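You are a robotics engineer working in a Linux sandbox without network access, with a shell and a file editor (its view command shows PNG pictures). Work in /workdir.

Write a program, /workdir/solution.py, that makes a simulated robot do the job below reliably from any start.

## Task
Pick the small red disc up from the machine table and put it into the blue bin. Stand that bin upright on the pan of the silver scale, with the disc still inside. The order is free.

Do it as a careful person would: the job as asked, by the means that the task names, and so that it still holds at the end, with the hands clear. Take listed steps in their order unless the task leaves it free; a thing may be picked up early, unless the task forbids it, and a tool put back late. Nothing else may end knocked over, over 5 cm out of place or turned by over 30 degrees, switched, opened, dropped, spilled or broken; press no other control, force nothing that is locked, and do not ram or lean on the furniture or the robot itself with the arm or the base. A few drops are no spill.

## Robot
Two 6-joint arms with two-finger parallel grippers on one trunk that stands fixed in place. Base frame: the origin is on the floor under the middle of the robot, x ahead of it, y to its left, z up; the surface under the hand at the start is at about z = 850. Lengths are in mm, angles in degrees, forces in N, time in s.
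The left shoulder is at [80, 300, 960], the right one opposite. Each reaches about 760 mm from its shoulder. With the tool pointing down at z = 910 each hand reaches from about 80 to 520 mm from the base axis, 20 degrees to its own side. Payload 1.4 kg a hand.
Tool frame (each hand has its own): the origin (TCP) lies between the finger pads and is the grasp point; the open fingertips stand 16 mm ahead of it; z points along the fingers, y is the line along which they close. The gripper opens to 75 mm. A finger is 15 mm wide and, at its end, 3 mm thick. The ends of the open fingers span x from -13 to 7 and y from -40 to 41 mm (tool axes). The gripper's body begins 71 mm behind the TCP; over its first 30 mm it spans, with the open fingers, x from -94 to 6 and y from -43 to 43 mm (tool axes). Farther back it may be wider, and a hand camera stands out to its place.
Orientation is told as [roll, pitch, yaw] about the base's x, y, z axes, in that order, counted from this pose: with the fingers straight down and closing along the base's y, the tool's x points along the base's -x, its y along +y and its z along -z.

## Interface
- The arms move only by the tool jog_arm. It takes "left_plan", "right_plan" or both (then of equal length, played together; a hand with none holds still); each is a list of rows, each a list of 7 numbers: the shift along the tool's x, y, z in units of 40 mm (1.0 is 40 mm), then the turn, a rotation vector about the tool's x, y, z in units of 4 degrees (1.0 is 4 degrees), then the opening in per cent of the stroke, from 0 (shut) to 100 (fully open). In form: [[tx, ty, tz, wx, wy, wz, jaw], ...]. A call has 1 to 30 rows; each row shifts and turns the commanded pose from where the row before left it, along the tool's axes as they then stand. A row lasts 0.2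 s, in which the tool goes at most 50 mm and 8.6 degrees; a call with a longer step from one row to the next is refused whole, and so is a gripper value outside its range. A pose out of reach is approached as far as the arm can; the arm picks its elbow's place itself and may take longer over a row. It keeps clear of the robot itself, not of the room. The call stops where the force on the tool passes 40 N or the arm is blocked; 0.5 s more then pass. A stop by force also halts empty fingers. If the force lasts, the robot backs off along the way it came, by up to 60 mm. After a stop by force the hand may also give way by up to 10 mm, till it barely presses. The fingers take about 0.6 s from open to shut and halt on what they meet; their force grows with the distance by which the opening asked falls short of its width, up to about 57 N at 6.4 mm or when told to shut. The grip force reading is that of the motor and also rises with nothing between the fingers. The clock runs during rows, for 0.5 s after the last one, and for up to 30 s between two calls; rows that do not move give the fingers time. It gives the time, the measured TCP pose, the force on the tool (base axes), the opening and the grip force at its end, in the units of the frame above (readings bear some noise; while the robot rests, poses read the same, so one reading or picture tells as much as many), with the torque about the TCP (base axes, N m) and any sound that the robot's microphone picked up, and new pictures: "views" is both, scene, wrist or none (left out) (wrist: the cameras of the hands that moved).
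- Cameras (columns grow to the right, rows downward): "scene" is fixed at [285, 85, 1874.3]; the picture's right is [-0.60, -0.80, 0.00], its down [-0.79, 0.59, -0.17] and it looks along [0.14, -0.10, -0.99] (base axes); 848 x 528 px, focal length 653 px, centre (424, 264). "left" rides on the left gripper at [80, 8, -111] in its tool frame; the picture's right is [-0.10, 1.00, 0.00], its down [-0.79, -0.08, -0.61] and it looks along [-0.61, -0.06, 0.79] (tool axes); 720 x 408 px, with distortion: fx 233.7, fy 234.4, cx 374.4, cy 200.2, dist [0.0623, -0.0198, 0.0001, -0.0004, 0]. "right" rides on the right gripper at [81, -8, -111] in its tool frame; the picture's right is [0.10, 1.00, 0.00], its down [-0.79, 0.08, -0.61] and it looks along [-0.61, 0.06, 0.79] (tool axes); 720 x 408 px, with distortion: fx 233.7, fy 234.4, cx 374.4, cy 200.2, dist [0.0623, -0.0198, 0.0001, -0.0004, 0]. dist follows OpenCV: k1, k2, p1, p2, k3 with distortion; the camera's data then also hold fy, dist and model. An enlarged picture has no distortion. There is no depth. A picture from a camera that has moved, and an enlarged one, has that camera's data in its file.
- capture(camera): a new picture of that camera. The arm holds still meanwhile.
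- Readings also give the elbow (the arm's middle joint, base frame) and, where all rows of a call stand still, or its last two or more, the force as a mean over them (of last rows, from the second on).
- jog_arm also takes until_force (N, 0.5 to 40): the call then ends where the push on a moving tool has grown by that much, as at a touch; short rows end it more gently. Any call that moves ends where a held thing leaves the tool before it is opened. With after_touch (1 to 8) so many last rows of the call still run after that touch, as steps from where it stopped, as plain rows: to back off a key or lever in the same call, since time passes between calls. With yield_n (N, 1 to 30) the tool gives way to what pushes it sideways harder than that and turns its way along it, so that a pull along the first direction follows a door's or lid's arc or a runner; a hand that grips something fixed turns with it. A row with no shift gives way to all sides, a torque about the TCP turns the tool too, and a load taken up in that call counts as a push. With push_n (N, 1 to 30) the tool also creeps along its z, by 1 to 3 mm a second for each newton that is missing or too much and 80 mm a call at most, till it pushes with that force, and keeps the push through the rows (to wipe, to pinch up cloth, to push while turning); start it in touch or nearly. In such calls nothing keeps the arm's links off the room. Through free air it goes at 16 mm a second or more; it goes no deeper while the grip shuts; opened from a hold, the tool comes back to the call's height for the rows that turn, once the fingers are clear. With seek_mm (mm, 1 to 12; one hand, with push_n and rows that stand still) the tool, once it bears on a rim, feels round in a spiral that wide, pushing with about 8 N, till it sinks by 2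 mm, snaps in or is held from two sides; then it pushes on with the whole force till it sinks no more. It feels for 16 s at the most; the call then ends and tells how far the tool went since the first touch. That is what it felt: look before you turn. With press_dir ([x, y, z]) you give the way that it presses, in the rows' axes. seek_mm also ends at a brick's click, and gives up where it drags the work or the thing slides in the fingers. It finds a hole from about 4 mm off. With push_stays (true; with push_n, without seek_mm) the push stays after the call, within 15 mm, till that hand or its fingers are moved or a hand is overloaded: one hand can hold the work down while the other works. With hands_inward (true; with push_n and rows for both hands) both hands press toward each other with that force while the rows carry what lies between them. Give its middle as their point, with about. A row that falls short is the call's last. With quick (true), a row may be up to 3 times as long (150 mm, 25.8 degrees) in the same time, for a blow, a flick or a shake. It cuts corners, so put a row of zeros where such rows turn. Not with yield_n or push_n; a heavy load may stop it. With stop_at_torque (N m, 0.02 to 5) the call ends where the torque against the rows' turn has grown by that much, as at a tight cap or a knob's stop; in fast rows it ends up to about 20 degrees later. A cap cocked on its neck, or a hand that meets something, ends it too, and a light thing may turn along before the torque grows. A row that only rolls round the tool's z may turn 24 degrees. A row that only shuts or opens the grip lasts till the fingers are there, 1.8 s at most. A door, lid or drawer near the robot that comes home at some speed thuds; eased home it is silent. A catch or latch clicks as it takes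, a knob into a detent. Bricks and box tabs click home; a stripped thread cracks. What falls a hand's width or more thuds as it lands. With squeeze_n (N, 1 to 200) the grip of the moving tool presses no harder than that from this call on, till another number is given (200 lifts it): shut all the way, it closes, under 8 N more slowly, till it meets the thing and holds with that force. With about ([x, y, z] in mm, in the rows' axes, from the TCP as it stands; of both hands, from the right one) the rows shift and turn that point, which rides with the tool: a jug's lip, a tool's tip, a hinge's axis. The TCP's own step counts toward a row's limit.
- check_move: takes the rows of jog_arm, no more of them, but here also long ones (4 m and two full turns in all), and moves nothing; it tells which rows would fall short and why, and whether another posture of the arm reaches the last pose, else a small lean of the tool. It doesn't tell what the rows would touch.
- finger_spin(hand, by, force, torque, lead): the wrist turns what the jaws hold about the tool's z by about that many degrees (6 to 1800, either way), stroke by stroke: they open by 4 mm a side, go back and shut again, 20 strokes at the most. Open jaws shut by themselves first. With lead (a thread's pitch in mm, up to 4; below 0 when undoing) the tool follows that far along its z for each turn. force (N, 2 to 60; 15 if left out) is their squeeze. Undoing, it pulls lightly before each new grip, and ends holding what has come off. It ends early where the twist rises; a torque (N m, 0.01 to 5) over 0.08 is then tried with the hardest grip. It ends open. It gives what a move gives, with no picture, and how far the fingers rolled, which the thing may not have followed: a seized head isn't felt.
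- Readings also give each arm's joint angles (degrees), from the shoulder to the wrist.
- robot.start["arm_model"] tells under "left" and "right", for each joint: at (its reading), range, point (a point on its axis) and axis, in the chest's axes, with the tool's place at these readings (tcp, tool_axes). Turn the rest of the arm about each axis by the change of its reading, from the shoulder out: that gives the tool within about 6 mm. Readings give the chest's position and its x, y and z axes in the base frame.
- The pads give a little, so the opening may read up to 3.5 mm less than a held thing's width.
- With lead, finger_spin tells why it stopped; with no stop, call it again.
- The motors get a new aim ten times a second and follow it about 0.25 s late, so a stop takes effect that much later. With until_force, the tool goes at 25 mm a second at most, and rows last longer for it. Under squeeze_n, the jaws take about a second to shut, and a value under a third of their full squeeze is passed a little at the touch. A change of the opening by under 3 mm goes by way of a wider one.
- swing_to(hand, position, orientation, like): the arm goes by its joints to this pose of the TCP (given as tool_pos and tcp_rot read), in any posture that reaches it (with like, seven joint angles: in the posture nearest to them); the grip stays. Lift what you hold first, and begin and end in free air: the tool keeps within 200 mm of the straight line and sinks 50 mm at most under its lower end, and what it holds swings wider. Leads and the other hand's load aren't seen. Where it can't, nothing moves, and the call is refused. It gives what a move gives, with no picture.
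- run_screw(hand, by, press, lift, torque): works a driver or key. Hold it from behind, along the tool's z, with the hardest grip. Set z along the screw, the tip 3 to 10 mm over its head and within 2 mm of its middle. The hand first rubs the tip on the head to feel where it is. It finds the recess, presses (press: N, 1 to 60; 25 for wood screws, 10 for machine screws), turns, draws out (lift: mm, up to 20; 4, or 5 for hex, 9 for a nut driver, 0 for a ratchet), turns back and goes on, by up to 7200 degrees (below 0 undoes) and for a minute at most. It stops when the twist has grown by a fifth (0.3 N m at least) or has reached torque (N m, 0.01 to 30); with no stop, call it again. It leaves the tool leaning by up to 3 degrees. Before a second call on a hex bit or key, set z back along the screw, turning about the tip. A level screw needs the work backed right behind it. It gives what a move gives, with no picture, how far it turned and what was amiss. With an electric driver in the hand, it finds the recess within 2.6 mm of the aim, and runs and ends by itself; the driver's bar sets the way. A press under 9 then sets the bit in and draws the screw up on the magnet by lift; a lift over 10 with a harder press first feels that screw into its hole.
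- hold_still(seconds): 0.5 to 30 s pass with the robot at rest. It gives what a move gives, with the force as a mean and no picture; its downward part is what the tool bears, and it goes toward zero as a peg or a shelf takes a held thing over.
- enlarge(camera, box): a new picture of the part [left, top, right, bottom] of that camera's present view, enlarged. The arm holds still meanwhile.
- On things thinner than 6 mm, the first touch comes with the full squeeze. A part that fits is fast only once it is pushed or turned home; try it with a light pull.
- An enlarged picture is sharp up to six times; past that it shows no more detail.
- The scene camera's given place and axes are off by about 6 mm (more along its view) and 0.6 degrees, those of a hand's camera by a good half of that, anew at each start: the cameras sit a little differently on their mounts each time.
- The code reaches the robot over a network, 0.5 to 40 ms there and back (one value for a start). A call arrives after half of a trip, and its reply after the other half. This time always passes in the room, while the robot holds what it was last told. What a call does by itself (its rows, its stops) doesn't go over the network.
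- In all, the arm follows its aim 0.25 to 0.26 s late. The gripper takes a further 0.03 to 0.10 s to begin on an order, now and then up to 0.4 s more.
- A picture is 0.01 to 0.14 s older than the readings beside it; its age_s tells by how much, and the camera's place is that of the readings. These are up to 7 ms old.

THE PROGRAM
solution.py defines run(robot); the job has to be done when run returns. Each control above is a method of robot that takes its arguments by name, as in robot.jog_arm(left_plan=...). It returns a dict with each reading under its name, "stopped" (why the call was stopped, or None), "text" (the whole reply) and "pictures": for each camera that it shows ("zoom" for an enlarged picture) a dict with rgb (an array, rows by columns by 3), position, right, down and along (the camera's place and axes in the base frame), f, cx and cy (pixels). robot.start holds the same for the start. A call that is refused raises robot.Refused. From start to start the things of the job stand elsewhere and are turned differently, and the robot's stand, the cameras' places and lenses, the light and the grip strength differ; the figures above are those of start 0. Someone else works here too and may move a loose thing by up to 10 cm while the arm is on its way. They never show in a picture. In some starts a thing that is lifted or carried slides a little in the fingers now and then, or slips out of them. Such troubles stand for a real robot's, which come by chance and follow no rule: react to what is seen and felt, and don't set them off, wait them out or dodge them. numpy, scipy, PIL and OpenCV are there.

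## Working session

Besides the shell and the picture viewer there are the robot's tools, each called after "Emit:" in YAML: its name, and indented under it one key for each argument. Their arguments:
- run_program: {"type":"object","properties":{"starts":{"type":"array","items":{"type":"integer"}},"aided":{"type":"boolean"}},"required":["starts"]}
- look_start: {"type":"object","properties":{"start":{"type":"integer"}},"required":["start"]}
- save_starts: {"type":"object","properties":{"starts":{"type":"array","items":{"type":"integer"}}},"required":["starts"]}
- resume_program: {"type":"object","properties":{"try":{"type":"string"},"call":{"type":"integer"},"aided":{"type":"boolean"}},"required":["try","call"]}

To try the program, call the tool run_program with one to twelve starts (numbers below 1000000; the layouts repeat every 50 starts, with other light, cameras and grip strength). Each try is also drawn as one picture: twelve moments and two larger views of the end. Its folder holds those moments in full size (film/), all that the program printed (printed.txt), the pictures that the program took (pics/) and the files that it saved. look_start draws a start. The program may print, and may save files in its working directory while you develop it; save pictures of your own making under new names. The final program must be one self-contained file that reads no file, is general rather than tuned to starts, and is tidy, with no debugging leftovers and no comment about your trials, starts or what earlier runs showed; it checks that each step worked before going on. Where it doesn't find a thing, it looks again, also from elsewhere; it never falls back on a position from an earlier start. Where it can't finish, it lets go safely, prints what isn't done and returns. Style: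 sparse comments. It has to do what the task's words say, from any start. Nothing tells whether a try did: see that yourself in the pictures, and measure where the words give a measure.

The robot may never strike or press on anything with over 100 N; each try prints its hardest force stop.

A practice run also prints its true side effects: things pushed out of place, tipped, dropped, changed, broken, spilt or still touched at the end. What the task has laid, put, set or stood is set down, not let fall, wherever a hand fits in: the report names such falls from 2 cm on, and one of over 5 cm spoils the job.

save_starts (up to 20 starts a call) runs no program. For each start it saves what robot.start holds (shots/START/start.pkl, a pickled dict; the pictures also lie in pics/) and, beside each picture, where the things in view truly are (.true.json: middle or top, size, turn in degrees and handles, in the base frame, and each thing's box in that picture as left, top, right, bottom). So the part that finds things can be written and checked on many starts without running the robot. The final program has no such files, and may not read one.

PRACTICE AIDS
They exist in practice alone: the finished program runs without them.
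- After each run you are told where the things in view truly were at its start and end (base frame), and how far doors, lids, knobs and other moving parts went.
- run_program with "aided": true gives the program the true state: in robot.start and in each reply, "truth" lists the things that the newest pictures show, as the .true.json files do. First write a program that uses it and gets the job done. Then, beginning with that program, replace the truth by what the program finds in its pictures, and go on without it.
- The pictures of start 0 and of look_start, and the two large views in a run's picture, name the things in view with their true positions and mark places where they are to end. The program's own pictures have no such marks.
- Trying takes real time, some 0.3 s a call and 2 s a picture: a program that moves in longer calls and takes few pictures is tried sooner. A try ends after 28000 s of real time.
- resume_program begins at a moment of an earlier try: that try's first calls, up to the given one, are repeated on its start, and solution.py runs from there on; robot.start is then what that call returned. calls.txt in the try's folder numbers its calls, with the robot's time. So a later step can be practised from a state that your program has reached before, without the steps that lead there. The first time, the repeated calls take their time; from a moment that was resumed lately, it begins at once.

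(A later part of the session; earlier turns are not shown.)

```bash
cd /workdir; cat src/a_geom.py src/b_plan.py
```

```text
"""Puts the red disc into the blue bin and stands the bin on the pan of the scale.

The scene camera gives the layout, a hand's camera gives the last centimetres,
and the next step is always chosen from a fresh look at the table.
Poses are 4x4 matrices; lengths are in mm and angles in degrees.
"""
import copy
import itertools
from contextlib import suppress
from dataclasses import dataclass, replace

import cv2
import numpy as np
from scipy.ndimage import map_coordinates
from scipy.optimize import least_squares, minimize
from scipy.spatial.transform import Rotation

HANDS = {"left": 1, "right": -1}
TABLE_Z = 850.0
PAN_Z = TABLE_Z + 18
STROKE = 75.0
MOST_STEPS = 16
DISC_RADIUS = 20.0
BIN_RIM, BIN_FLOOR = 76.0, 3.0
FINGERS_DOWN = np.diag([-1.0, 1.0, -1.0, 1.0])


class Retry(Exception):
    """A step did not work; the table has to be looked at anew."""


class GiveUp(Exception):
    """The job can't be finished."""


# ---------------------------------------------------------------- geometry

def pose(x=0, y=0, z=0, yaw=0, pitch=0, roll=0):
    values = np.stack(np.broadcast_arrays(x, y, z, roll, pitch, yaw), -1).astype(float)
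    flat = values.reshape(-1, 6)
    out = np.tile(np.eye(4), (len(flat), 1, 1))
    out[:, :3, :3] = Rotation.from_euler("xyz", flat[:, 3:], degrees=True).as_matrix()
    out[:, :3, 3] = flat[:, :3]
    return out.reshape(values.shape[:-1] + (4, 4))


def tool(x=0, y=0, z=0, yaw=0, tilt=0, roll=0):
    """A tool pose; tilt swings the fingers from straight down toward the heading yaw."""
    return pose(x, y, z, yaw, -np.asarray(tilt), roll) @ FINGERS_DOWN


def apply(T, points):
    return np.asarray(points, float) @ np.swapaxes(T[..., :3, :3], -1, -2) + T[..., None, :3, 3]


def shifted(T, by):
    by = np.asarray(by, float)
    step = np.zeros(by.shape[:-1] + (4, 4))
    step[..., :3, 3] = by
    return T + step


def turned(T, rotvec):
    """T turned about its own origin by a rotation vector in base axes."""
    out = T.copy()
    out[..., :3, :3] = Rotation.from_rotvec(rotvec, degrees=True).as_matrix() @ T[..., :3, :3]
    return out


def turn_between(A, B):
    return Rotation.from_matrix(B[:3, :3] @ A[:3, :3].T).as_rotvec(degrees=True)


def yaw_of(T):
    return np.degrees(np.arctan2(T[..., 1, 0], T[..., 0, 0]))


def tilt_of(T):
    return np.degrees(np.arccos(np.clip(T[..., 2, 2], -1, 1)))


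def apart(A, B):
    return np.linalg.norm(A[..., :2, 3] - B[..., :2, 3], axis=-1)


def wrap(angle, period=360):
    return (angle + period / 2) % period - period / 2


def grid(*axes):
    return np.array(list(itertools.product(*axes)), float).T


def prism(x0, x1, profile):
    return np.array([(x, y, z) for x in (x0, x1) for y, z in profile], float)


def ring(radius, z, count=48):
    a = np.linspace(0, 2 * np.pi, count, endpoint=False)
    return np.stack([radius * np.cos(a), radius * np.sin(a), np.full(count, float(z))], 1)


def chain(corners, spacing=9.0):
    corners = np.asarray(corners, float)
    return np.vstack([np.linspace(a, b, int(np.linalg.norm(b - a) / spacing) + 1, endpoint=False)
                      for a, b in zip(corners, np.roll(corners, -1, 0))])


def box_distance(points, low, high):
    q = np.maximum(np.asarray(low) - points, points - np.asarray(high))
    return np.linalg.norm(np.maximum(q, 0), axis=-1) + np.minimum(q.max(-1), 0)


# ---------------------------------------------------------------- shapes
# The bin's origin is under its middle, with the low front toward -y.
# The scale's origin is in the middle of the pan, with the display toward -x.

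def bin_pieces():
    wall = prism(43, 45.2, [(59, 0), (62.4, 75.5), (-50.4, 75.5), (-64.4, 42), (-64.7, 6.5), (-48, 0)])
    rim = prism(43, 52, [(66.5, 75.5), (66.5, 65.7), (-53.4, 65.7), (-50.4, 75.7)])
    ledge = np.vstack([prism(43, 52, [(-51.4, 75), (-44.6, 68)]), prism(43, 47, [(-67, 40), (-62.4, 40.5)])])
    back = prism(-45, 45, [(59, 0), (62.4, 75.5), (57.5, 75.5), (57.5, 0)])
    back_rim = prism(-52, 52, [(66.5, 75.8), (66.5, 65.7), (57.5, 65.7), (57.5, 75.8)])
    tub = prism(-45, 45, [(58, 0), (58, 37), (-64.7, 37), (-64.7, 6.5), (-48, 0)])
    label = prism(-41, 41, [(-67.7, 5.4), (-66.8, 40), (-60, 40), (-60, 5.4)])
    foot = prism(-49.6, 49.6, [(-45.5, 0), (-45.5, 1), (57, 1), (57, 0)])
    return [piece * [side, 1, 1] for piece in (wall, rim, ledge) for side in (1, -1)] + [back, back_rim, tub, label, foot]


BIN = bin_pieces()
BIN_BOX = (-52.5, -66.5, 0), (52.5, 66.5, BIN_RIM)
BIN_OUTLINE = chain([(-52.5, -66.5, 0), (52.5, -66.5, 0), (52.5, 66.5, 0), (-52.5, 66.5, 0)], 15)
DISC = [np.vstack([ring(20, 0.4), ring(20, 4.0), ring(19.2, 5.0)])]
SCALE_BOX = (-128, -85, -18), (92, 85, 0)
TARE_BUTTON = (-104, -55, 0)


def hand_points(opening):
    """Points along the edges of the fingers, the gripper's body and its camera."""
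    profile = chain([(7, 16), (-6, 16), (-43, -29), (-63, -44), (-94, -52), (-94, -64), (7, -64)])
    thickness = np.interp(profile[:, 1], [-48, -5, 16], [26, 8, 3])
    fingers = [np.stack([profile[:, 0], side * (opening / 2 + t), profile[:, 1]], 1)
               for side in (1, -1) for t in (0 * thickness, thickness)]
    body = chain([(8, -43, -68), (8, 43, -68), (-94, 43, -68), (-94, -43, -68)], 15)
    camera = grid((72, 102), (-20, 20), (-104, -134)).T
    stalk = np.linspace((0, 0, -116), (72, 0, -116), 5)
    return np.vstack(fingers + [body, camera, stalk])


def bin_distance(points):
    x, y, z = np.moveaxis(points, -1, 0)
    walls = np.minimum(43 - abs(x), 57.5 - y)
    tub = np.minimum(y + 62, (z - BIN_FLOOR) * 0.9 + (y + 39) * 0.45)
    cavity = np.minimum(walls, np.maximum(tub, z - 42))
    return np.maximum(box_distance(points, *BIN_BOX), cavity)


def disc_distance(points):
    radial = np.linalg.norm(points[..., :2], axis=-1) - DISC_RADIUS
    return np.maximum(radial, points[..., 2] - 5)


def scale_distance(points):
    return box_distance(points, *SCALE_BOX)


def clearance(poses, points, distance, where):
    return distance(apply(np.linalg.inv(where) @ poses, points)).min(-1)


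def gap_to(bins, point):
    return box_distance(apply(np.linalg.inv(bins), [point])[..., 0, :], *BIN_BOX)


def on_scale(scale, points):
    return scale_distance(apply(np.linalg.inv(scale), points) * [1, 1, 0]) <= 0


# ---------------------------------------------------------------- reach

def shoulder(hand):
    return np.array([60.0, 300.0 * HANDS[hand], 960.0])


def heading(hand, T):
    x, y, _ = T[:3, 3] - shoulder(hand)
    return np.degrees(np.arctan2(y, x))


def reach(hand, T):
    """How far a pose stays inside the arm's limits, in mm; a degree of a joint counts as 2 mm."""
    upper, fore, wrist, palm, offset = 264.0, 252.2, 73.9, 166.4, 44.0
    x, z = T[..., :3, 0], T[..., :3, 2]
    joint = T[..., :3, 3] - palm * z - offset * x - shoulder(hand)
    out = joint * [1, 1, 0]
    radius = np.linalg.norm(out, axis=-1)
    out = out / radius[..., None]
    up = np.array([0.0, 0.0, 1.0])
    pitch = np.arctan2((z * out).sum(-1), -z[..., 2])
    sideways = np.arcsin(np.clip((z * np.cross(up, out)).sum(-1), -1, 1))
    r, h = radius - 20 - wrist * np.sin(pitch), joint[..., 2] + wrist * np.cos(pitch)
    span = np.hypot(r, h)
    elbow = np.arccos(np.clip((span ** 2 - upper ** 2 - fore ** 2) / (2 * upper * fore), -1, 1))
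    lift = np.arctan2(r, h) - np.arctan2(fore * np.sin(elbow), upper + fore * np.cos(elbow))
    bend = np.degrees(np.pi - pitch - lift - elbow) - 13.75
    rest = -(out * np.cos(pitch)[..., None] + up * np.sin(pitch)[..., None])
    roll = np.degrees(np.arccos(np.clip((x * rest).sum(-1), -1, 1)))
    angles = np.minimum.reduce([88 - abs(bend), 118 - roll, 80 - np.degrees(abs(sideways)), 150 - np.degrees(elbow)])
    return np.minimum(upper + fore - span, 2 * angles)


def leaned(hand, T, margin=12.0, most=60):
    """The pose with the fingers swung outward just enough to be within reach."""
    out = (T[:3, 3] - shoulder(hand)) * [1, 1, 0]
    axis = np.cross(out, [0, 0, 1]) / np.linalg.norm(out)
    options = turned(np.tile(T, (most + 1, 1, 1)), np.arange(most + 1)[:, None] * axis)
    return options[np.argmax(np.minimum(reach(hand, options), margin))]


# ---------------------------------------------------------------- planning
# Every choice is the cheapest of many candidates; an impossible one costs infinity.

PICK_OPENING, RELEASE_OPENING, WALL_OPENING = 68.0, 48.0, 56.0
RELEASE_HEIGHT = 5.0
CARRY_HEIGHT = 42.0
FREE_DEPTH = 50.0  # the machine begins this far behind the middle of the pan
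EXTRA_STEP_COST, DEAD_END_COST = 4.0, 60.0


@dataclass
class Layout:
    bin: np.ndarray = None
    scale: np.ndarray = None
    disc: np.ndarray = None
    others: tuple = ()

    def disc_in_bin(self):
        x, y, _ = apply(np.linalg.inv(self.bin), [self.disc[:3, 3]])[0]
        return abs(x) < 45 and -64 < y < 59

    def bin_on_pan(self, slack=22):
        return apart(self.bin, self.scale) < slack and tilt_of(self.bin) < 6


@dataclass
class Choice:
    cost: float = np.inf
    hand: "Hand" = None
    grip: np.ndarray = None
    goal: np.ndarray = None


def cheapest(choices):
    return min(choices, key=lambda choice: choice.cost, default=Choice())


def shortfall(value, least, wanted):
    """0 at the wanted value or over it, 1 at the least, infinite below that."""
    return np.where(value < least, np.inf, np.clip((wanted - value) / (wanted - least), 0, 1) ** 2)


def reach_cost(hand, T):
    return 4 * shortfall(hand.reach(T), 6, 35)


def failure_cost(hand, T):
    """Makes an attitude of the hand dearer for each time that it has failed."""
    return sum(0.7 * ((T[..., :3, :3] * failed[:3, :3]).sum((-2, -1)) > 2.9) for failed in hand.failures)


def pad_zone(tilt):
    """From where to where the fingertips can pinch the disc's rim, counted ahead of their lowest corner."""
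    slope = np.tan(np.radians(tilt))
    return 1 - 4 * slope, 1 + np.minimum(13, 4 / slope)


def tips_at(x, y, z, yaw, tilt, roll=0):
    """Tool poses that pinch the disc at x, y with the fingertips' lowest corner at height z."""
    T = tool(0, 0, 0, yaw, tilt, roll)
    corners = apply(T, grid((7, -6), (-23, 23), (16,)).T)
    ahead = np.mean(pad_zone(tilt), 0)
    pinch = apply(T, [(7, 0, 16)])[..., 0, :] + pose(yaw=yaw)[..., :3, 0] * ahead[..., None]
    return shifted(T, np.stack(np.broadcast_arrays(x - pinch[..., 0], y - pinch[..., 1], z - corners[..., 2].min(-1)), -1))


def room_cost(T, points, layout):
    """The cost of coming close to the table with the camera, or to another thing with any part."""
    cost = shortfall(apply(T, points[points[:, 0] > 60])[..., 2].min(-1) - layout.disc[2, 3], 14, 35)
    near = [(bin_distance, layout.bin, 9, 30)] + [(disc_distance, other, 5, 18) for other in layout.others]
    if layout.disc[2, 3] < PAN_Z:
        near.append((scale_distance, layout.scale, 6, 20))
    for distance, where, least, wanted in near:
        cost = cost + 2 * shortfall(clearance(T, points, distance, where), least, wanted)
    return cost


def plan_pick(hand, layout):
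    """How this hand best takes the disc; the grip is given in base axes from the disc's foot."""
    yaw, tilt = grid(range(-170, 171, 10), range(10, 46, 5))
    grips = tips_at(0, 0, 0, yaw, tilt)
    T = shifted(grips, layout.disc[:3, 3])
    cost = reach_cost(hand, T) + ((tilt - 14) / 16) ** 2 + (wrap(yaw - heading(hand.name, layout.disc)) / 90) ** 2
    line_of_sight = np.linspace((80, 0, -111), (7, 0, 16), 16)
    cost += 2 * shortfall(clearance(T, line_of_sight, bin_distance, layout.bin), 10, 26) + failure_cost(hand, T)
    within = np.isfinite(cost)
    points = hand_points(PICK_OPENING)
    cost[within] += np.max([room_cost(T[within] @ pose(z=-back), points, layout) for back in (0, 30, 60, 90)], 0)
    return Choice(cost.min(), hand, grips[cost.argmin()])


def release_poses():
    """For each attitude of the hand, the roomiest place to put the disc down in the bin."""
    points = hand_points(RELEASE_OPENING)
    x, y = grid(np.arange(-14, 15, 2), np.arange(-16, 31, 7.5))
    poses, costs = [], []
    for yaw, tilt, roll in grid((0, 180), (15, 20, 25, 30), range(-24, 25, 8)).T:
        T = tips_at(x, y, BIN_FLOOR + RELEASE_HEIGHT, yaw, tilt, roll)
        room = bin_distance(apply(T, points[points[:, 2] < -5])).min(-1)
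        best = np.argmax(np.minimum(room, 23 - abs(x)) - 0.01 * abs(y - 5))
        poses.append(T[best])
        costs.append(3 * shortfall(room[best], 5, 11) + (roll / 24) ** 2)
    return np.array(poses), np.array(costs)


RELEASES, RELEASE_COSTS = release_poses()


def release_costs(hand, bins):
    T = bins[..., None, :, :] @ RELEASES
    return RELEASE_COSTS + reach_cost(hand, T) + shortfall(hand.reach(shifted(T, [0, 0, 40])), 0, 20)


def plan_release(hand, bin_pose):
    cost = release_costs(hand, bin_pose) + failure_cost(hand, bin_pose @ RELEASES)
    return Choice(cost.min(), hand, RELEASES[cost.argmin()])


def plan_disc(hands, layout):
    """Picking the disc and putting it into the bin; the goal is the release in the bin's frame."""
    choices = []
    for hand in hands:
        release = plan_release(hand, layout.bin)
        if np.isfinite(release.cost):
            pick = plan_pick(hand, layout)
            choices.append(Choice(pick.cost + release.cost, hand, pick.grip, release.grip))
    return cheapest(choices)


def wall_grips():
    """The ways to pinch a side wall or the back wall of the bin, in the bin's frame."""
    wall, along, way, tilt = grid((-1, 0, 1), (-44, -32, -16, 0, 16, 32), (0, 180), range(10, 76, 5))
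    side = wall != 0
    depth = np.interp(tilt, (35, 65), (26, 8))
    T = tool(np.where(side, 47.5 * wall, along * 0.5), np.where(side, along, 62), BIN_RIM - depth, way + 90 * side, tilt)
    points = hand_points(WALL_OPENING)
    room = np.min([bin_distance(apply(T @ pose(z=-back), points)).min(-1) for back in (0, 25, 50)], 0)
    cost = shortfall(room, 8, 16) + ((tilt - 22) / 28) ** 2 + 1.5 * (along / 36) ** 2 + 0.5 * ~side
    return T[np.isfinite(cost)], cost[np.isfinite(cost)]


WALL_GRIPS, WALL_GRIP_COSTS = wall_grips()


def holding_costs(hand, bins):
    """For each pose of the bin and each grip, the cost of holding it there and at carrying height."""
    T = bins[..., None, :, :] @ WALL_GRIPS
    lifted = shifted(T, np.multiply.outer(TABLE_Z + CARRY_HEIGHT - bins[..., None, 2, 3], [0, 0, 1]))
    camera = apply(T, [(102, 0, -104), (102, 0, -134)])[..., 2].min(-1) - TABLE_Z
    return (reach_cost(hand, T) + shortfall(hand.reach(lifted), 2, 20) + shortfall(camera, 12, 35)
            + shortfall(hand.reach(T @ pose(z=-50)), 4, 20))


def plan_carries(hands, starts, goals, goal_costs):
    """For each start, the best way to carry the bin from there to one of the goals."""
    best = [Choice() for _ in starts]
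    for hand in hands:
        taking = holding_costs(hand, starts) + WALL_GRIP_COSTS + failure_cost(hand, starts[:, None] @ WALL_GRIPS)
        leaving = holding_costs(hand, goals) + goal_costs[:, None]
        for i, start in enumerate(starts):
            cost = taking[i] + leaving + (wrap(yaw_of(goals) - yaw_of(start))[:, None] / 110) ** 2
            if cost.size and cost.min() < best[i].cost:
                goal, grip = np.unravel_index(cost.argmin(), cost.shape)
                best[i] = Choice(cost.min(), hand, WALL_GRIPS[grip], goals[goal])
    return best


def pan_places(scale):
    """Poses of the bin on the pan; those in its middle and square to it cost least."""
    nearer, side, yaw = grid((0, 8, 16, 26, 38), (0, 1), range(0, 360, 15))
    way = np.array([shoulder(name) for name in HANDS])[side.astype(int)] - scale[:3, 3]
    way = way * [1, 1, 0] / np.linalg.norm(way[:, :2], axis=1, keepdims=True)
    places = shifted(scale @ pose(yaw=yaw), way * nearer[:, None])
    button = shortfall(gap_to(places, apply(scale, [TARE_BUTTON])[0]), 12, 30)
    return places, (nearer / 8) ** 2 + (wrap(yaw, 90) / 30) ** 2 + 2 * button


def off_table_cost(layout, outlines):
    """The cost of lying outside the stretch of table that the things stand on, or close to the machine."""
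    to_scale = np.linalg.inv(layout.scale)
    taken = np.vstack([apply(to_scale @ layout.bin, BIN_OUTLINE), apply(to_scale @ layout.disc, DISC[0]), SCALE_BOX])[:, :2]
    outlines = apply(to_scale, outlines)[..., :2]
    inside = np.minimum(outlines - taken.min(0), taken.max(0) - outlines).min((1, 2))
    return shortfall(inside, -20, 5) + shortfall(FREE_DEPTH - outlines[..., 0].max(1), 0, 20)


def table_places(layout):
    """Free poses of the bin on the table near where it stands."""
    dx, dy, yaw = grid(range(-140, 141, 35), range(-140, 141, 35), range(0, 360, 15))
    places = pose(*layout.bin[:2, 3], TABLE_Z, yaw_of(layout.scale)) @ pose(dx, dy, 0, yaw)
    cost = off_table_cost(layout, apply(places, BIN_OUTLINE)) + np.hypot(dx, dy) / 150
    cost += 2 * shortfall(clearance(places, BIN_OUTLINE, scale_distance, layout.scale), 15, 35)
    for thing in [*layout.others] + [layout.disc] * (not layout.disc_in_bin()):
        cost += 2 * shortfall(gap_to(places, thing[:3, 3]), 40, 70)
    return places[np.isfinite(cost)], cost[np.isfinite(cost)]


def plan_put_back(hand, layout, grip):
    """The pose of the hand that lays the disc down on a free spot near where it came from."""
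    dx, dy = grid(range(-140, 141, 20), range(-140, 141, 20))
    spots = shifted(layout.disc, np.stack([dx, dy, 0 * dx], 1))
    costs = [off_table_cost(layout, apply(spots, DISC[0])), reach_cost(hand, spots @ grip)]
    costs += [room_cost(shifted(spots @ grip, [0, 0, up]), hand_points(PICK_OPENING), layout) for up in (0, 40)]
    return spots[np.argmin(np.minimum(costs, DEAD_END_COST).sum(0) + np.hypot(dx, dy) / 100)] @ grip


def plan_room_for_disc(hands, layout, places, costs):
    """The best of the places for the bin, with the cost of then putting the disc into it."""
    bare = replace(layout, bin=pose(z=-1000))
    hoped = np.min([plan_pick(hand, bare).cost + release_costs(hand, places).min(-1) for hand in hands], 0)
    for _ in range(25):
        staged = plan_carries(hands, layout.bin[None], places, costs + hoped)[0]
        if not np.isfinite(staged.cost):
            break
        same = (places == staged.goal).all((1, 2))
        exact = plan_disc(hands, replace(layout, bin=staged.goal)).cost
        if exact <= hoped[same].min() + 0.3:
            return staged
        hoped[same] = exact
    return Choice()


def plan_next(hands, layout):
    """The next step, as "disc" or "bin" and how; the bin is set down on the way where that makes the rest easier."""
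    pans, pan_costs = pan_places(layout.scale)
    direct = plan_carries(hands, layout.bin[None], pans, pan_costs)[0]
    if layout.disc_in_bin():
        step, total = ("bin", direct), direct.cost
    else:
        step = "disc", plan_disc(hands, layout)
        total = step[1].cost + (0 if layout.bin_on_pan() else min(direct.cost, DEAD_END_COST))
    if total < 2 * EXTRA_STEP_COST:
        return step

    places, costs = table_places(layout)
    costs += [choice.cost for choice in plan_carries(hands, places, pans, pan_costs)]
    if layout.disc_in_bin():
        staged = plan_carries(hands, layout.bin[None], places, costs)[0]
    else:
        costs = np.r_[np.minimum(costs, DEAD_END_COST), pan_costs - EXTRA_STEP_COST / 2]
        staged = plan_room_for_disc(hands, layout, np.vstack([places, pans]), costs)
    log("   direct %.1f staged %.1f" % (total, staged.cost))
    return ("bin", staged) if staged.cost + EXTRA_STEP_COST < total else step
```

```bash
cd /workdir; cat src/c_vision.py
```

```text
# ---------------------------------------------------------------- vision

class View:
    """An undistorted picture with its camera."""

    def __init__(self, picture, offset=0.0):
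        self.rgb = np.asarray(picture["rgb"])
        self.origin = np.asarray(picture["position"], float) + offset
        self.axes = np.array([picture["right"], picture["down"], picture["along"]], float)
        self.f = float(picture["f"])
        self.centre = np.array([picture["cx"], picture["cy"]]) - 0.5

    def moved(self, motion):
        view = copy.copy(self)
        view.origin, view.axes = apply(motion, [self.origin])[0], self.axes @ motion[:3, :3].T
        return view

    def project(self, points):
        p = (np.asarray(points, float) - self.origin) @ self.axes.T
        return self.centre + self.f * p[..., :2] / np.maximum(p[..., 2:], 1.0)

    def on_level(self, pixel, z):
        ray = np.append((np.asarray(pixel) - self.centre) / self.f, 1.0) @ self.axes
        return self.origin + ray * (z - self.origin[2]) / ray[2]

    def mm_per_pixel(self, point):
        return max((point - self.origin) @ self.axes[2], 1.0) / self.f

    def sample(self, points):
        pixels = self.project(points).astype(np.float32)
        return cv2.remap(self.rgb, pixels[..., 0], pixels[..., 1], cv2.INTER_LINEAR, borderMode=cv2.BORDER_REPLICATE)

    def from_above(self, frame, half_size, step):
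        """The xy plane of a frame, with rows along x and columns along y."""
        x, y = np.meshgrid(*[np.arange(-h, h + step / 2, step) for h in half_size], indexing="ij")
        return self.sample(apply(frame, np.stack([x, y, 0 * x], -1)))


RED, BLUE = 0, 2


def purity(rgb, channel):
    smooth = cv2.GaussianBlur(rgb.astype(np.float32), (0, 0), 0.8)
    return (smooth[..., channel] - np.delete(smooth, channel, -1).max(-1)) / (smooth[..., channel] + 6)


def colour_mask(rgb, channel):
    mask = purity(rgb, channel) > 0.42
    if channel == RED:
        red, green, blue = np.moveaxis(rgb.astype(float), -1, 0)
        mask &= green - blue < 0.3 * (red - blue)
    return cv2.morphologyEx(mask.astype(np.uint8), cv2.MORPH_CLOSE, np.ones((3, 3), np.uint8))


def blobs(view, channel, z):
    """Patches of a colour as (area in mm2, middle on the level z), the largest first."""
    _, _, stats, middles = cv2.connectedComponentsWithStats(colour_mask(view.rgb, channel))
    found = []
    for pixels, middle in zip(stats[1:, cv2.CC_STAT_AREA], middles[1:]):
        point = view.on_level(middle, z)
        if pixels >= 10 and 200 < point[0] < 950 and abs(point[1]) < 750:
            found.append((pixels * view.mm_per_pixel(point) ** 2, point))
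    return sorted(found, key=lambda blob: -blob[0])


def colour_edge(view, channel):
    """Sub-pixel points on the sharp outer border of a colour."""
    level, mask = purity(view.rgb, channel), colour_mask(view.rgb, channel)
    contours = cv2.findContours(mask, cv2.RETR_EXTERNAL, cv2.CHAIN_APPROX_NONE)[0]
    largest = max(map(cv2.contourArea, contours), default=0)
    steps = np.arange(-4, 4.1, 0.5)
    edges = [np.zeros((0, 2))]
    for contour in contours:
        if cv2.contourArea(contour) < max(200, 0.04 * largest):
            continue
        points = contour[:, 0].astype(float)
        normals = (np.roll(points, -4, 0) - np.roll(points, 4, 0))[:, ::-1] * [-1, 1]
        normals /= np.linalg.norm(normals, axis=1, keepdims=True) + 1e-9
        across = points[:, None] + normals[:, None] * steps[:, None]
        profile = map_coordinates(level, [across[..., 1], across[..., 0]], order=1, mode="nearest")
        inner, outer = profile[:, :3].mean(1, keepdims=True), profile[:, -3:].mean(1, keepdims=True)
        outer = np.maximum(outer, -0.1)
        offset = np.clip((profile - outer) / np.maximum(inner - outer, 1e-3), 0, 1).sum(1, keepdims=True) * 0.5 - 4.25
        inside = ((points > 4) & (points < np.array(mask.shape[::-1]) - 5)).all(1)
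        edges.append((points + normals * offset)[inside & (inner - outer > 0.25)[:, 0]])
    return np.vstack(edges)


def convex_part(edge, within):
    """The points that lie near the convex hull of them all."""
    if len(edge) < 3:
        return edge
    hull = cv2.convexHull(edge.astype(np.float32))
    return edge[np.array([cv2.pointPolygonTest(hull, point, True) for point in edge.tolist()]) < within]


def outline_distance(view, pieces, T, pixels):
    """Signed distance in pixels from the outline of a union of convex pieces."""
    distance = np.full(len(pixels), np.inf)
    for piece in pieces:
        corners = view.project(apply(T, piece))
        hull = corners[cv2.convexHull(corners.astype(np.float32), returnPoints=False)[:, 0]]
        normals = (np.roll(hull, -1, 0) - hull)[:, ::-1] * [1, -1]
        normals /= np.linalg.norm(normals, axis=1, keepdims=True) + 1e-9
        distance = np.minimum(distance, (pixels @ normals.T - (hull * normals).sum(1)).max(1))
    return distance


@dataclass
class Fit:
    pose: np.ndarray
    match: float = 0.0
    length: float = 0.0


def fit_outline(view, pieces, edge, guess, spread, scales=(8, 2, 0.6)):
    """Moves a shape till its outline lies on the edge; spread is the doubt in the guess (xy, z, tilt, yaw)."""
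    if len(edge) < 40:
        return Fit(guess)
    size = view.mm_per_pixel(guess[:3, 3])
    sample = edge[np.linspace(0, len(edge) - 1, 200).astype(int)]
    doubt = np.repeat(spread, (2, 1, 2, 1))

    def moved(x):
        return turned(shifted(guess, x[:3]), x[3:])

    def residuals(x, scale):
        miss = outline_distance(view, pieces, moved(x), sample) * size / scale
        return np.r_[np.sign(miss) * np.sqrt(np.log1p(miss ** 2)), x / doubt]

    x = np.zeros(6)
    for scale in scales:
        x = least_squares(residuals, x, args=(scale,), ftol=1e-3, xtol=1e-4, max_nfev=25).x
    miss = outline_distance(view, pieces, moved(x), sample) * size
    match = np.mean(np.exp(-0.5 * (miss / 0.8) ** 2))
    return Fit(moved(x), match, match * len(edge) * size)


def onto_level(view, T, z):
    """The pose slid along the line of sight to the height z."""
    return shifted(T, view.on_level(view.project(T[:3, 3]), z) - T[:3, 3])


def dark_discs(view):
    """Dark round things of the red disc's size on the table."""
    step, frame, half = 2.0, pose(550, 0, TABLE_Z + 4), np.array([300, 560])
    top = view.from_above(frame, half, step).max(-1).astype(np.float32)
    inner = cv2.dilate(top, cv2.getStructuringElement(cv2.MORPH_ELLIPSE, (15, 15)))
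    around = np.sort([np.roll(top, np.round(p[:2] / step).astype(int), (0, 1)) for p in ring(27, 0, 16)], 0)[4]
    middles = cv2.connectedComponentsWithStats((inner < 0.65 * around).astype(np.uint8))[3][1:, ::-1] * step - half
    return [shifted(frame, [*middle, -4]) for middle in middles if (abs(middle) < half - 30).all()]


def scale_marks():
    """Points with normals on the scale's outline, its display and its button."""
    def rounded(middle, half, radius, spacing):
        a = np.radians(np.arange(0, 360, 15) + 7.5)
        arc = np.stack([np.cos(a), np.sin(a)], 1)
        points = chain(middle + np.sign(arc) * (np.array(half) - radius) + radius * arc, spacing)
        normals = (np.roll(points, -1, 0) - np.roll(points, 1, 0))[:, ::-1] * [1, -1]
        return points, normals / np.linalg.norm(normals, axis=1, keepdims=True)

    return rounded((-18, 0), (109.3, 84.3), 18, 4), rounded((-104, 0), (12, 30), 1, 4), rounded(TARE_BUTTON[:2], (9, 9), 9, 4)


SCALE_OUTLINE, SCALE_DISPLAY, SCALE_BUTTON = scale_marks()
PAN_POINTS = grid(range(-75, 60, 12), range(-66, 67, 12)).T


class EdgeMap:
    """The edges on the level of the pan around a point, as directions of doubled angle."""

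    def __init__(self, view, middle, half_size, step, blur):
        self.step, self.corner = step, np.asarray(middle[:2]) - half_size
        top = view.from_above(pose(middle[0], middle[1], PAN_Z), half_size, step)
        dx, dy = np.gradient(cv2.GaussianBlur(np.log(top.astype(np.float32).mean(-1) + 15), (0, 0), 0.6))
        weight = 1 / (dx ** 2 + dy ** 2 + 0.025 ** 2)
        self.field = [cv2.GaussianBlur(part * weight, (0, 0), blur) for part in (dx ** 2 - dy ** 2, 2 * dx * dy)]
        bare = 1 - cv2.dilate(colour_mask(top, BLUE), np.ones((7, 7), np.uint8))
        self.clutter = cv2.GaussianBlur(((dx ** 2 + dy ** 2) * weight * bare) ** 2, (0, 0), 6 / step)

    def at(self, image, points):
        return map_coordinates(image, np.moveaxis((points - self.corner) / self.step, -1, 0), order=1, mode="nearest")

    def support(self, marks, x, y, yaw):
        turn = pose(yaw=yaw)[:2, :2]
        points, (nx, ny) = marks[0] @ turn.T + [x, y], turn @ marks[1].T
        return np.mean(self.at(self.field[0], points) * (nx ** 2 - ny ** 2) + self.at(self.field[1], points) * 2 * nx * ny)

    def score(self, place):
        clutter = self.at(self.clutter, PAN_POINTS @ pose(yaw=place[2])[:2, :2].T + place[:2]).mean()
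        return sum(weight * self.support(marks, *place)
                   for weight, marks in ((0.6, SCALE_OUTLINE), (0.2, SCALE_DISPLAY), (0.2, SCALE_BUTTON))) - clutter

    def refine(self, place, size):
        simplex = np.vstack([place, place + np.diag([size, size, size / 2])])
        best = minimize(lambda p: -self.score(p), place, method="Nelder-Mead",
                        options={"initial_simplex": simplex, "xatol": 0.2, "fatol": 1e-3})
        return -best.fun, best.x


def scale_guesses(view):
    """Scores and places (x, y, yaw) where the picture may show the scale, the likeliest first."""
    edges = EdgeMap(view, (600, 0), (400, 660), 2.0, 1.2)
    middle, reach_px = np.array([-18.0, 0.0]), 72
    clutter = cv2.blur(edges.clutter, (55, 55))[reach_px:-reach_px, reach_px:-reach_px]
    peaks = []
    for yaw in range(0, 180, 4):
        turn = pose(yaw=yaw)[:2, :2]
        cells = tuple(np.round((SCALE_OUTLINE[0] - middle) @ turn.T / edges.step).astype(int).T + reach_px)
        nx, ny = turn @ SCALE_OUTLINE[1].T
        response = -0.7 * clutter
        for field, weights in zip(edges.field, (nx ** 2 - ny ** 2, 2 * nx * ny)):
            kernel = np.zeros((2 * reach_px + 1,) * 2, np.float32)
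            np.add.at(kernel, cells, weights / len(weights))
            response = response + cv2.matchTemplate(field, kernel, cv2.TM_CCORR)
        for cell in np.argwhere((response == cv2.dilate(response, np.ones((9, 9), np.uint8))) & (response > 0.1)):
            peaks.append((response[tuple(cell)], edges.corner + (cell + reach_px) * edges.step, yaw))
    places = [np.append(centre - pose(yaw=yaw + flip)[:2, :2] @ middle, yaw + flip)
              for _, centre, yaw in sorted(peaks, key=lambda peak: -peak[0])[:40] for flip in (0, 180)]
    places = sorted(places, key=lambda place: -edges.score(place))[:6]
    return sorted((edges.refine(place, 3) for place in places), key=lambda fit: -fit[0])


def find_scale(view, last=None):
    """The scale's pose, or None; where it was last seen, less of it needs to show."""
    fits = [fit for fit in scale_guesses(view)[:1] if fit[0] > 0.28]
    if last is not None:
        fit = EdgeMap(view, last[:3, 3], (190, 190), 2.0, 1.2).refine(np.append(last[:2, 3], yaw_of(last)), 2)
        fits += [fit] * bool(fit[0] > 0.15)
    log('scale', [('%.2f' % score, place) for score, place in fits])
    if not fits:
        return None
    x, y, yaw = max(fits, key=lambda fit: fit[0])[1]
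    return pose(x, y, PAN_Z, yaw)


def fingertips(view, tcp, opening):
    """Where the two fingertips show on the plane of the fingers' straight edge, or None."""
    step, tips = 0.2, []
    for side in (-1, 1):
        y, z = np.meshgrid(side * (opening / 2 + 1) + np.arange(-20, 20, step), np.arange(-18, 28, step))
        rgb = view.sample(apply(tcp, np.stack([np.full_like(y, 7), y, z], -1))).astype(float)
        patch = rgb.max(-1) + 2 * np.maximum(np.ptp(rgb, axis=-1) - 15, 0)
        dark, light = np.percentile(patch[:40], 15), np.percentile(patch[130:], 30)
        _, labels = cv2.connectedComponents((patch < (dark + light) / 2).astype(np.uint8))
        top = labels[0][labels[0] > 0]
        if light < 1.6 * dark or not len(top):
            return None
        finger = labels == np.bincount(top).argmax()
        widths = finger.sum(1) * step
        end = np.flatnonzero(widths > 1.2).max()
        if not (90 < end < len(widths) - 10 and widths[end - 8] < 6 and 4 < widths[end - 50] < 13):
            return None
        tips.append((7, y[end - 8][finger[end - 8]].mean(), z[end, 0]))
    return np.array(tips)
```

```bash
cd /workdir; cat src/d_hand.py dev/dbg.py dev/shim.py dev/brief.py
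```

```text
# ---------------------------------------------------------------- cameras

def around(T, low, high, margin):
    return apply(T, grid(*zip(np.asarray(low) - margin, np.asarray(high) + margin)).T)


def standing(view, edge, seen, scale):
    """The bin that is seen, put down on the table, on the scale or leaning on the scale's edge."""
    feet = grid((-45, -20, 0, 20, 45), (-43, -15, 8, 30, 59), (0,)).T
    seen = onto_level(view, seen, (TABLE_Z + PAN_Z) / 2)
    raised = on_scale(scale, apply(seen, feet))
    if raised.any() and raised.mean() < 0.6 and tilt_of(seen) > 6:
        gaps = apply(seen, feet)[:, 2] - np.where(raised, PAN_Z, TABLE_Z)
        return onto_level(view, seen, seen[2, 3] - gaps.min())
    upright = onto_level(view, pose(*seen[:3, 3], yaw_of(seen)), PAN_Z if raised.mean() > 0.5 else TABLE_Z)
    fit = fit_outline(view, BIN, edge, upright, (15, 0.01, 0.01, 5), (3, 0.8))
    log('   upright %.2f' % fit.match)
    return fit.pose


class Camera:
    """A camera that finds the disc and the bin in enlarged pictures."""

    def __init__(self, robot, name):
        self.robot, self.name = robot, name
        self.picture = robot.start["pictures"][name]

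    def plain_view(self):
        return View(self.picture)

    def misplacement(self):
        return np.zeros(3)

    def overview(self):
        return View(self.robot.capture(camera=self.name)["pictures"][self.name])

    def enlarge(self, box):
        reply = self.robot.enlarge(camera=self.name, box=[int(v) for v in box])
        return View(reply["pictures"]["zoom"], self.misplacement())

    def look(self, points):
        plain = self.plain_view()
        pixels, size = plain.project(points), np.array(plain.rgb.shape[1::-1])
        low = np.clip(pixels.min(0), 0, size - 40)
        return self.enlarge([*low, *np.clip(pixels.max(0), low + 40, size)])

    def edge(self, view, channel):
        """The border of a colour, without the stretches where the disc and the bin hide each other."""
        edge = colour_edge(view, channel)
        if channel == BLUE:
            red = cv2.dilate(colour_mask(view.rgb, RED), np.ones((15, 15), np.uint8))
            edge = edge[map_coordinates(red, edge.T[::-1], order=0) == 0]
        return edge

    def fit_disc(self, view, guess):
        spots = [point for area, point in blobs(view, RED, guess[2, 3] + 3) if area > 100]
        if not spots:
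            return Fit(guess)
        spot = min(spots, key=lambda point: np.linalg.norm(point - guess[:3, 3]))
        edge = self.edge(view, RED)
        size = view.mm_per_pixel(spot)
        edge = convex_part(edge[np.linalg.norm(edge - view.project(spot), axis=1) * size < 40], 0.4 / size)
        fit = fit_outline(view, DISC, edge, shifted(guess, spot - [0, 0, 3] - guess[:3, 3]), (25, 25, 5, 0.1), (3, 0.5))
        keep(view, edge, fit, 'disc')
        log('disc', self.name, fit.pose[:3, 3], turn_between(np.eye(4), fit.pose), '%.2f %.0f' % (fit.match, fit.length))
        return fit

    def find_disc(self, guess, doubt):
        """The disc near where it is expected, or None."""
        fit = self.fit_disc(self.look(around(guess, (-20, -20, 0), (20, 20, 0), np.array([doubt, doubt, 5]))), guess)
        return fit.pose if fit.match > 0.7 and fit.length > 35 else None

    def find_bin(self, guess, doubt, others=()):
        """The bin near where it is expected, or else near one of the other poses, or None."""
        view = self.look(around(guess, *BIN_BOX, doubt))
        edge = self.edge(view, BLUE)
        fits = [fit_outline(view, BIN, edge, guess, (3, 3, 1, 1), (2, 0.7))]
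        for start in (guess, *others):
            rough = fit_outline(view, BIN, edge, start, (doubt / 2, doubt / 4, doubt / 12, doubt / 8), (doubt / 2, 4))
            fits.append(fit_outline(view, BIN, edge, rough.pose, (3, 3, 1, 1), (2, 0.7)))
            if fits[-1].match > 0.82:
                break
        fit = max(fits, key=lambda fit: fit.match)
        keep(view, edge, fit)
        log('bin', self.name, fit.pose[:3, 3], lean_of(fit.pose), '%.1f %.2f %.0f' % (yaw_of(fit.pose), fit.match, fit.length), len(fits))
        return fit.pose if fit.match > 0.42 and fit.length > 100 else None

    def search_bin(self, overview, scale):
        """The bin, anywhere in the picture and turned any way, or None."""
        for area, point in blobs(overview, BLUE, TABLE_Z + 42):
            if not 4000 < area < 40000:
                continue
            middle = pose(*point[:2], TABLE_Z)
            view = self.look(around(middle, (-90, -90, 0), (90, 90, BIN_RIM), 15))
            edge = self.edge(view, BLUE)
            fits = [fit_outline(view, BIN, edge, middle @ pose(yaw=yaw), (15, 15, 2, 30), (8, 2)) for yaw in range(0, 360, 45)]
            likeliest = sorted(fits, key=lambda fit: -fit.match)[:3]
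            fits = [fit_outline(view, BIN, edge, fit.pose @ pose(yaw=flip), (15, 15, 5, 5), (4, 1.5, 0.6))
                    for fit in likeliest for flip in (0, 180)]
            fit = max(fits, key=lambda fit: fit.match)
            log('search', self.name, fit.pose[:3, 3], lean_of(fit.pose), ['%.0f %.2f' % (yaw_of(f.pose), f.match) for f in fits], '%.0f' % fit.length)
            if fit.match > 0.6 and fit.length > 150:
                return standing(view, edge, fit.pose, scale)
        return None

    def search_disc(self, overview, bin_pose, scale):
        """The disc nearest to the bin, or None; one that the bin hides in part counts too."""
        spots = [point for area, point in blobs(overview, RED, bin_pose[2, 3] + 4) if 40 < area < 3000]
        for point in sorted(spots, key=lambda point: np.linalg.norm(point - bin_pose[:3, 3])):
            gap = gap_to(bin_pose, point)
            if gap > 450:
                break
            ground = PAN_Z if on_scale(scale, [point])[0] else TABLE_Z
            guess = pose(*point[:2], bin_pose[2, 3] + BIN_FLOOR if gap < 0 else ground)
            view = self.look(around(guess, (-50, -50, 0), (50, 50, 5), 0))
            fit = self.fit_disc(view, guess)
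            if fit.length > (25 if gap < 70 else 70) and abs(fit.pose[2, 3] - guess[2, 3]) < 70:
                return pose(*onto_level(view, fit.pose, guess[2, 3])[:2, 3], guess[2, 3])
            if gap < 0:
                return guess
        return None


# ---------------------------------------------------------------- arms

def attitude(T):
    """The arguments of tool() that give this pose."""
    roll, pitch, yaw = Rotation.from_matrix((T @ FINGERS_DOWN)[:3, :3]).as_euler("xyz", degrees=True)
    return np.array([*T[:3, 3], yaw, -pitch, roll])


class Hand(Camera):
    """One arm with its camera. Its poses are those of its readings, and so are the poses that it finds."""

    def __init__(self, robot, name):
        super().__init__(robot, name)
        self.read(robot.start)
        self.command = self.pose_at_start = self.pose
        self.jaw = min(self.opening, STROKE)
        self.lens_error = None
        self.error = self.last_error = np.zeros((2, 3))  # shift and turn of the readings against the scene camera
        self.adrift = False  # whether the arm's aim may differ from self.command
        self.failures = []
        self.rest = leaned(name, tool(270, 440 * HANDS[name], 1000, 20 * HANDS[name], 10))

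    def read(self, reply):
        roll, pitch, yaw = reply[self.name + "_tcp_rot"]
        self.pose = tool(*reply[self.name + "_tool_pos"], yaw, -pitch, roll)
        self.opening = reply[self.name + "_opening"]

    def expect(self, T):
        """Where this arm's readings will find what the scene camera shows at T."""
        return shifted(turned(T, self.error[1]), self.error[0])

    def learn(self, surveyed, seen, name):
        """Takes the difference for the arm's error, if it is small or shows for the second time."""
        error = np.array([(seen - surveyed)[:3, 3], turn_between(surveyed, seen)])
        usual = (np.linalg.norm(error - self.error, axis=1) < (30, 10)).all()
        repeated = (np.linalg.norm(error - self.last_error, axis=1) < (10, 4)).all()
        self.last_error = error
        log('   offset', *error)
        if not (usual or repeated):
            raise Retry(f"the {name} is no longer where it was")
        self.error = error

    def reach(self, T):
        return reach(self.name, self.expect(T))

    def follow(self, path):
        """Runs through the poses, one a row."""
        for first in range(0, len(path), 30):
            part, rows = path[first:first + 30], []
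            for before, T in zip([self.command] + part, part):
                step = np.linalg.inv(before) @ T
                turn = Rotation.from_matrix(step[:3, :3]).as_rotvec(degrees=True)
                rows.append([float(v) for v in (*step[:3, 3] / 40, *turn / 4, 100 * self.jaw / STROKE)])
            try:
                reply = self.robot.jog_arm(**{self.name + "_plan": rows})
            except self.robot.Refused as refusal:
                raise Retry(f"a move of the {self.name} hand was refused: {refusal}") from None
            self.command = part[-1]
            self.read(reply)
            log('  ', self.name, 't', reply['time_s'], len(rows), 'cmd', attitude(self.command), 'err', attitude(self.pose) - attitude(self.command), 'm%.0f' % reach(self.name, self.command), 'F', reply[self.name + '_force'], 'op', self.opening, reply[self.name + '_grasp_force'], reply['stopped'] or '', [(k, v) for k, v in reply.items() if k not in STD and 'allow' not in k and 'mean' not in k] or '')
            self.check(reply)

    def check(self, reply):
        lost = self.jaw == 0 and not self.holds()
        if lost:
            self.jaw = 5.0
        if "out of reach" in reply["text"]:
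            self.command, self.adrift = shifted(self.pose, (self.command - self.pose)[:3, 3]), True
        if reply["stopped"] or np.linalg.norm((self.pose - self.command)[:3, 3]) > 30:
            self.command, self.adrift = self.pose, True
            raise Retry(f"the {self.name} hand was stopped: {reply['stopped'] or 'it fell short'}")
        if lost:
            raise Retry(f"the {self.name} hand holds nothing")

    def route(self, stations, speed, lean):
        """Rows along straight lines through the stations, easing in and out."""
        keys = [attitude(T) for T in [self.command] + stations]
        fine = np.vstack([np.linspace(a, b, 30) for a, b in zip(keys, keys[1:])])
        if lean:
            fine = np.array([attitude(leaned(self.name, tool(*key))) for key in fine])
            fine = np.vstack([keys[0], fine, keys[-1]])
        steps = np.diff(fine, axis=0)
        rows = np.maximum(np.linalg.norm(steps[:, :3], axis=1) / (0.2 * speed), abs(steps[:, 3:]).sum(1) / 6)
        clock = np.r_[0, np.cumsum(rows + 1e-9)]
        pace = np.ones(int(np.ceil(clock[-1])) + 1)
        pace[[0, -1]] = 0.5
        ticks = np.cumsum(pace) / pace.sum() * clock[-1]
        return list(tool(*[np.interp(ticks, clock, column) for column in fine.T]))

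    def move(self, *stations, speed=150, lean=False):
        self.follow(self.route(list(stations), speed, lean))

    def nudge(self, by, speed=60):
        self.move(shifted(self.command, by), speed=speed)

    def settle(self, goal, within=2.5, speed=70):
        """Goes to the goal in free air and takes up what the soft joints leave of the way."""
        self.move(goal, speed=speed)
        return self.trim(goal, within)

    def trim(self, goal, within):
        """Returns the distance that is left; within may differ along x, y and z."""
        for _ in range(4):
            miss = (goal - self.pose)[:3, 3]
            if np.linalg.norm(miss / within) < 1 or np.linalg.norm((self.command - goal)[:3, 3]) > 16:
                break
            self.nudge(0.9 * miss)
        return np.linalg.norm((goal - self.pose)[:3, 3])

    def touch_down(self, height, beyond=25):
        """Sinks till the hand no longer follows its command, which should be near this height."""
        self.nudge([0, 0, min(height - self.command[2, 3], 0)], speed=40)
        while self.pose[2, 3] > height - beyond:
            lag = (self.pose - self.command)[2, 3]
            if lag > (11 if self.pose[2, 3] < height + 7 else 18):
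                return
            self.nudge([0, 0, -5])
        raise Retry("there is nothing to set down on")

    def grip(self, opening):
        self.jaw = opening
        self.follow([self.command] * 4)

    def holds(self):
        return self.jaw == 0 and self.opening > 1

    def let_go(self, opening):
        """Opens the fingers, but only once what they hold stands on something."""
        if self.holds():
            with suppress(Retry):
                self.touch_down(self.pose[2, 3], self.pose[2, 3] - TABLE_Z + 20)
            self.grip(opening)

    def over(self, T, level):
        """The pose raised, and leaned where need be, till all of the hand is over a level."""
        raised = leaned(self.name, T)
        for _ in range(3):
            lowest = apply(raised, hand_points(STROKE))[:, 2].min()
            T = shifted(T, [0, 0, max(level - lowest, 0)])
            raised = leaned(self.name, T)
        return raised

    def travel(self, goal, level, speed=170):
        """Rises over a level and goes to above the goal."""
        self.move(self.over(self.command, level), self.over(goal, level), speed=speed, lean=True)

    def park(self, level):
        if apart(self.command, self.rest) > 5:
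            self.travel(self.rest, level)
        if self.adrift:
            x, y, z, yaw, tilt, roll = attitude(self.rest).tolist()
            with suppress(self.robot.Refused):
                self.read(self.robot.swing_to(hand=self.name, position=[x, y, z], orientation=[roll, -tilt, yaw]))
                self.command, self.adrift = self.rest, False
                log('   SWING', attitude(self.pose) - attitude(self.command))

    def lookouts(self):
        """Poses from which the camera looks over the table."""
        return [pose(*shoulder(self.name), yaw * HANDS[self.name]) @ tool(340, 0, 90, 0, 10) for yaw in (-40, -5)]

    def plain_view(self):
        return View(self.picture).moved(self.pose @ np.linalg.inv(self.pose_at_start))

    def lens(self):
        return self.plain_view().origin + self.misplacement()

    def misplacement(self):
        return np.zeros(3) if self.lens_error is None else self.pose[:3, :3] @ self.lens_error

    def overview(self):
        return self.enlarge([0, 0, *self.picture["rgb"].shape[1::-1]])

    def calibrate(self):
        """Finds where the camera really sits from where it shows the open fingertips."""
        if self.lens_error is not None:
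            return
        view = self.look(around(self.pose, (7, -40, -15), (7, 40, 25), np.array([0, 25, 10])))
        seen = fingertips(view, self.pose, self.opening)
        if seen is None:
            return
        lens = apply(np.linalg.inv(self.pose), [view.origin])[0]
        true = np.array([(7, side * (self.opening / 2 + 0.9), 13.7) for side in (-1, 1)])
        across = [np.eye(3) - np.outer(ray, ray) / (ray @ ray) for ray in seen - lens]
        error = np.linalg.solve(sum(across), sum(a @ (tip - lens) for a, tip in zip(across, true)))
        log('lens', self.name, error)
        if np.linalg.norm(error) < 22:
            self.lens_error = error

    def edge(self, view, channel):
        """The border of a colour, without the stretches where the hand hides it."""
        points = hand_points(self.opening)
        near = points[(points[:, 0] < 10) & (points[:, 2] > -70)]
        pieces = [near[(near[:, 1] * side > 0) & (near[:, 2] > -65)] for side in (-1, 1)] + [near[near[:, 2] < -55]]
        edge = super().edge(view, channel)
        margin = (3 if self.lens_error is not None else 8) / view.mm_per_pixel(self.pose[:3, 3])
        return edge[outline_distance(view, pieces, self.pose, edge) > margin] if len(edge) else edge

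np.set_printoptions(suppress=True,precision=1,linewidth=200,floatmode='fixed')
STD={'stopped','text','time_s','pictures','truth','chest position','chest axes'}|{h+'_'+k for h in HANDS for k in('tool_pos','tcp_rot','force','moment','opening','grasp_force','joint angles','elbow')}
def log(*a):
    with open('log.txt','a') as f: print(*a,file=f)
def true_layout(truth):
    d={x['name']:x for x in truth}
    P=lambda n:pose(*d[n]['centre'][:2],d[n]['foot_top_z'][0],d[n]['yaw'] if n=='blue bin' else 0)
    p=d['parts scale pan']
    return Layout(P('blue bin'),pose(*p['top'],p['yaw']+90),P('red disc'),[P('black disc')] if 'black disc' in d else [])
def lean_of(T): return Rotation.from_matrix(T[:3, :3] @ pose(yaw=-yaw_of(T))[:3, :3]).as_rotvec(degrees=True)[:2]
def keep(view,edge,fit,kind='bin'):
    import pickle
    with open('fits.pkl','ab') as f: pickle.dump((view.origin,view.axes,view.f,view.centre,edge[::3].astype(np.float32),fit.pose,fit.match,kind),f)

_run=run
def run(robot):
    for n in ('scene','left','right'):
        if n not in robot.start.get('pictures',{}):
            r=robot.capture(camera=n); robot.start.setdefault('pictures',{})[n]=r['pictures'][n]
    _run(robot)
import sys,re,glob,numpy as np
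num=lambda s:[float(x) for x in re.findall(r'-?\d+\.?\d*',s)]
for r in sorted(sum((glob.glob('runs/'+a+'*') for a in sys.argv[1:]),[])):
    try: L=open(r+'/log.txt').read().split('\n')
    except FileNotFoundError: continue
    out=[]; bm=[]; dm=[]; last=None; F=0; sm=[]; lens=0; sc=[]
    for l in L:
        if l.startswith('bin '): bm.append(num(l)[6])
        elif l.startswith('disc ') and 'scene' not in l: dm.append(num(l)[6])
        elif l.startswith('lens'): lens+=1
        elif l.startswith('search'): sm.append(max(num(x)[1] for x in re.findall(r"'([^']*)'",l)))
        elif l.startswith('SURVEY'):
            n=num(l); cur=np.array([n[0:2],n[5:7]])
            if last is not None and out and out[-1].startswith('R:'): out[-1]+='(bin %.0f disc %.0f)'%tuple(np.linalg.norm(cur-last,axis=1))
            last=cur; off=n[-1]
        elif l.startswith('STEP'): out.append(' '.join(l.split()[1:4]))
        elif l.startswith('RETRY'): out.append('R:'+l[6:50].replace(' is no longer where it was',' moved'))
        elif 'offset' in l: n=num(l); out.append('o%.0f/%.0f'%(np.linalg.norm(n[:3]),np.linalg.norm(n[3:])))
        elif 'HELD' in l:
            n=num(l)
            if np.linalg.norm(n[:3])>6 or np.linalg.norm(n[3:])>5: out.append('H%.0f/%.0f'%(np.linalg.norm(n[:3]),np.linalg.norm(n[3:])))
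        elif 'MISS' in l: out.append('m(%.0f %.0f z%.0f)'%tuple(num(l)[:3]))
        elif 'SWING' in l or 'out of reach' in l: out.append('SWING' if 'SWING' in l else 'OOR')
        if ' F [' in l: F=max(F,np.linalg.norm(num(l.split(' F [')[1])[:3]))
    print(r[5:],'|',' '.join(out),'| off %.0f bin>=%.2f disc>=%.2f search>=%.2f F%.0f lens%d'%(off,min(bm,default=0),min(dm,default=0),min(sm,default=0),F,lens))
```

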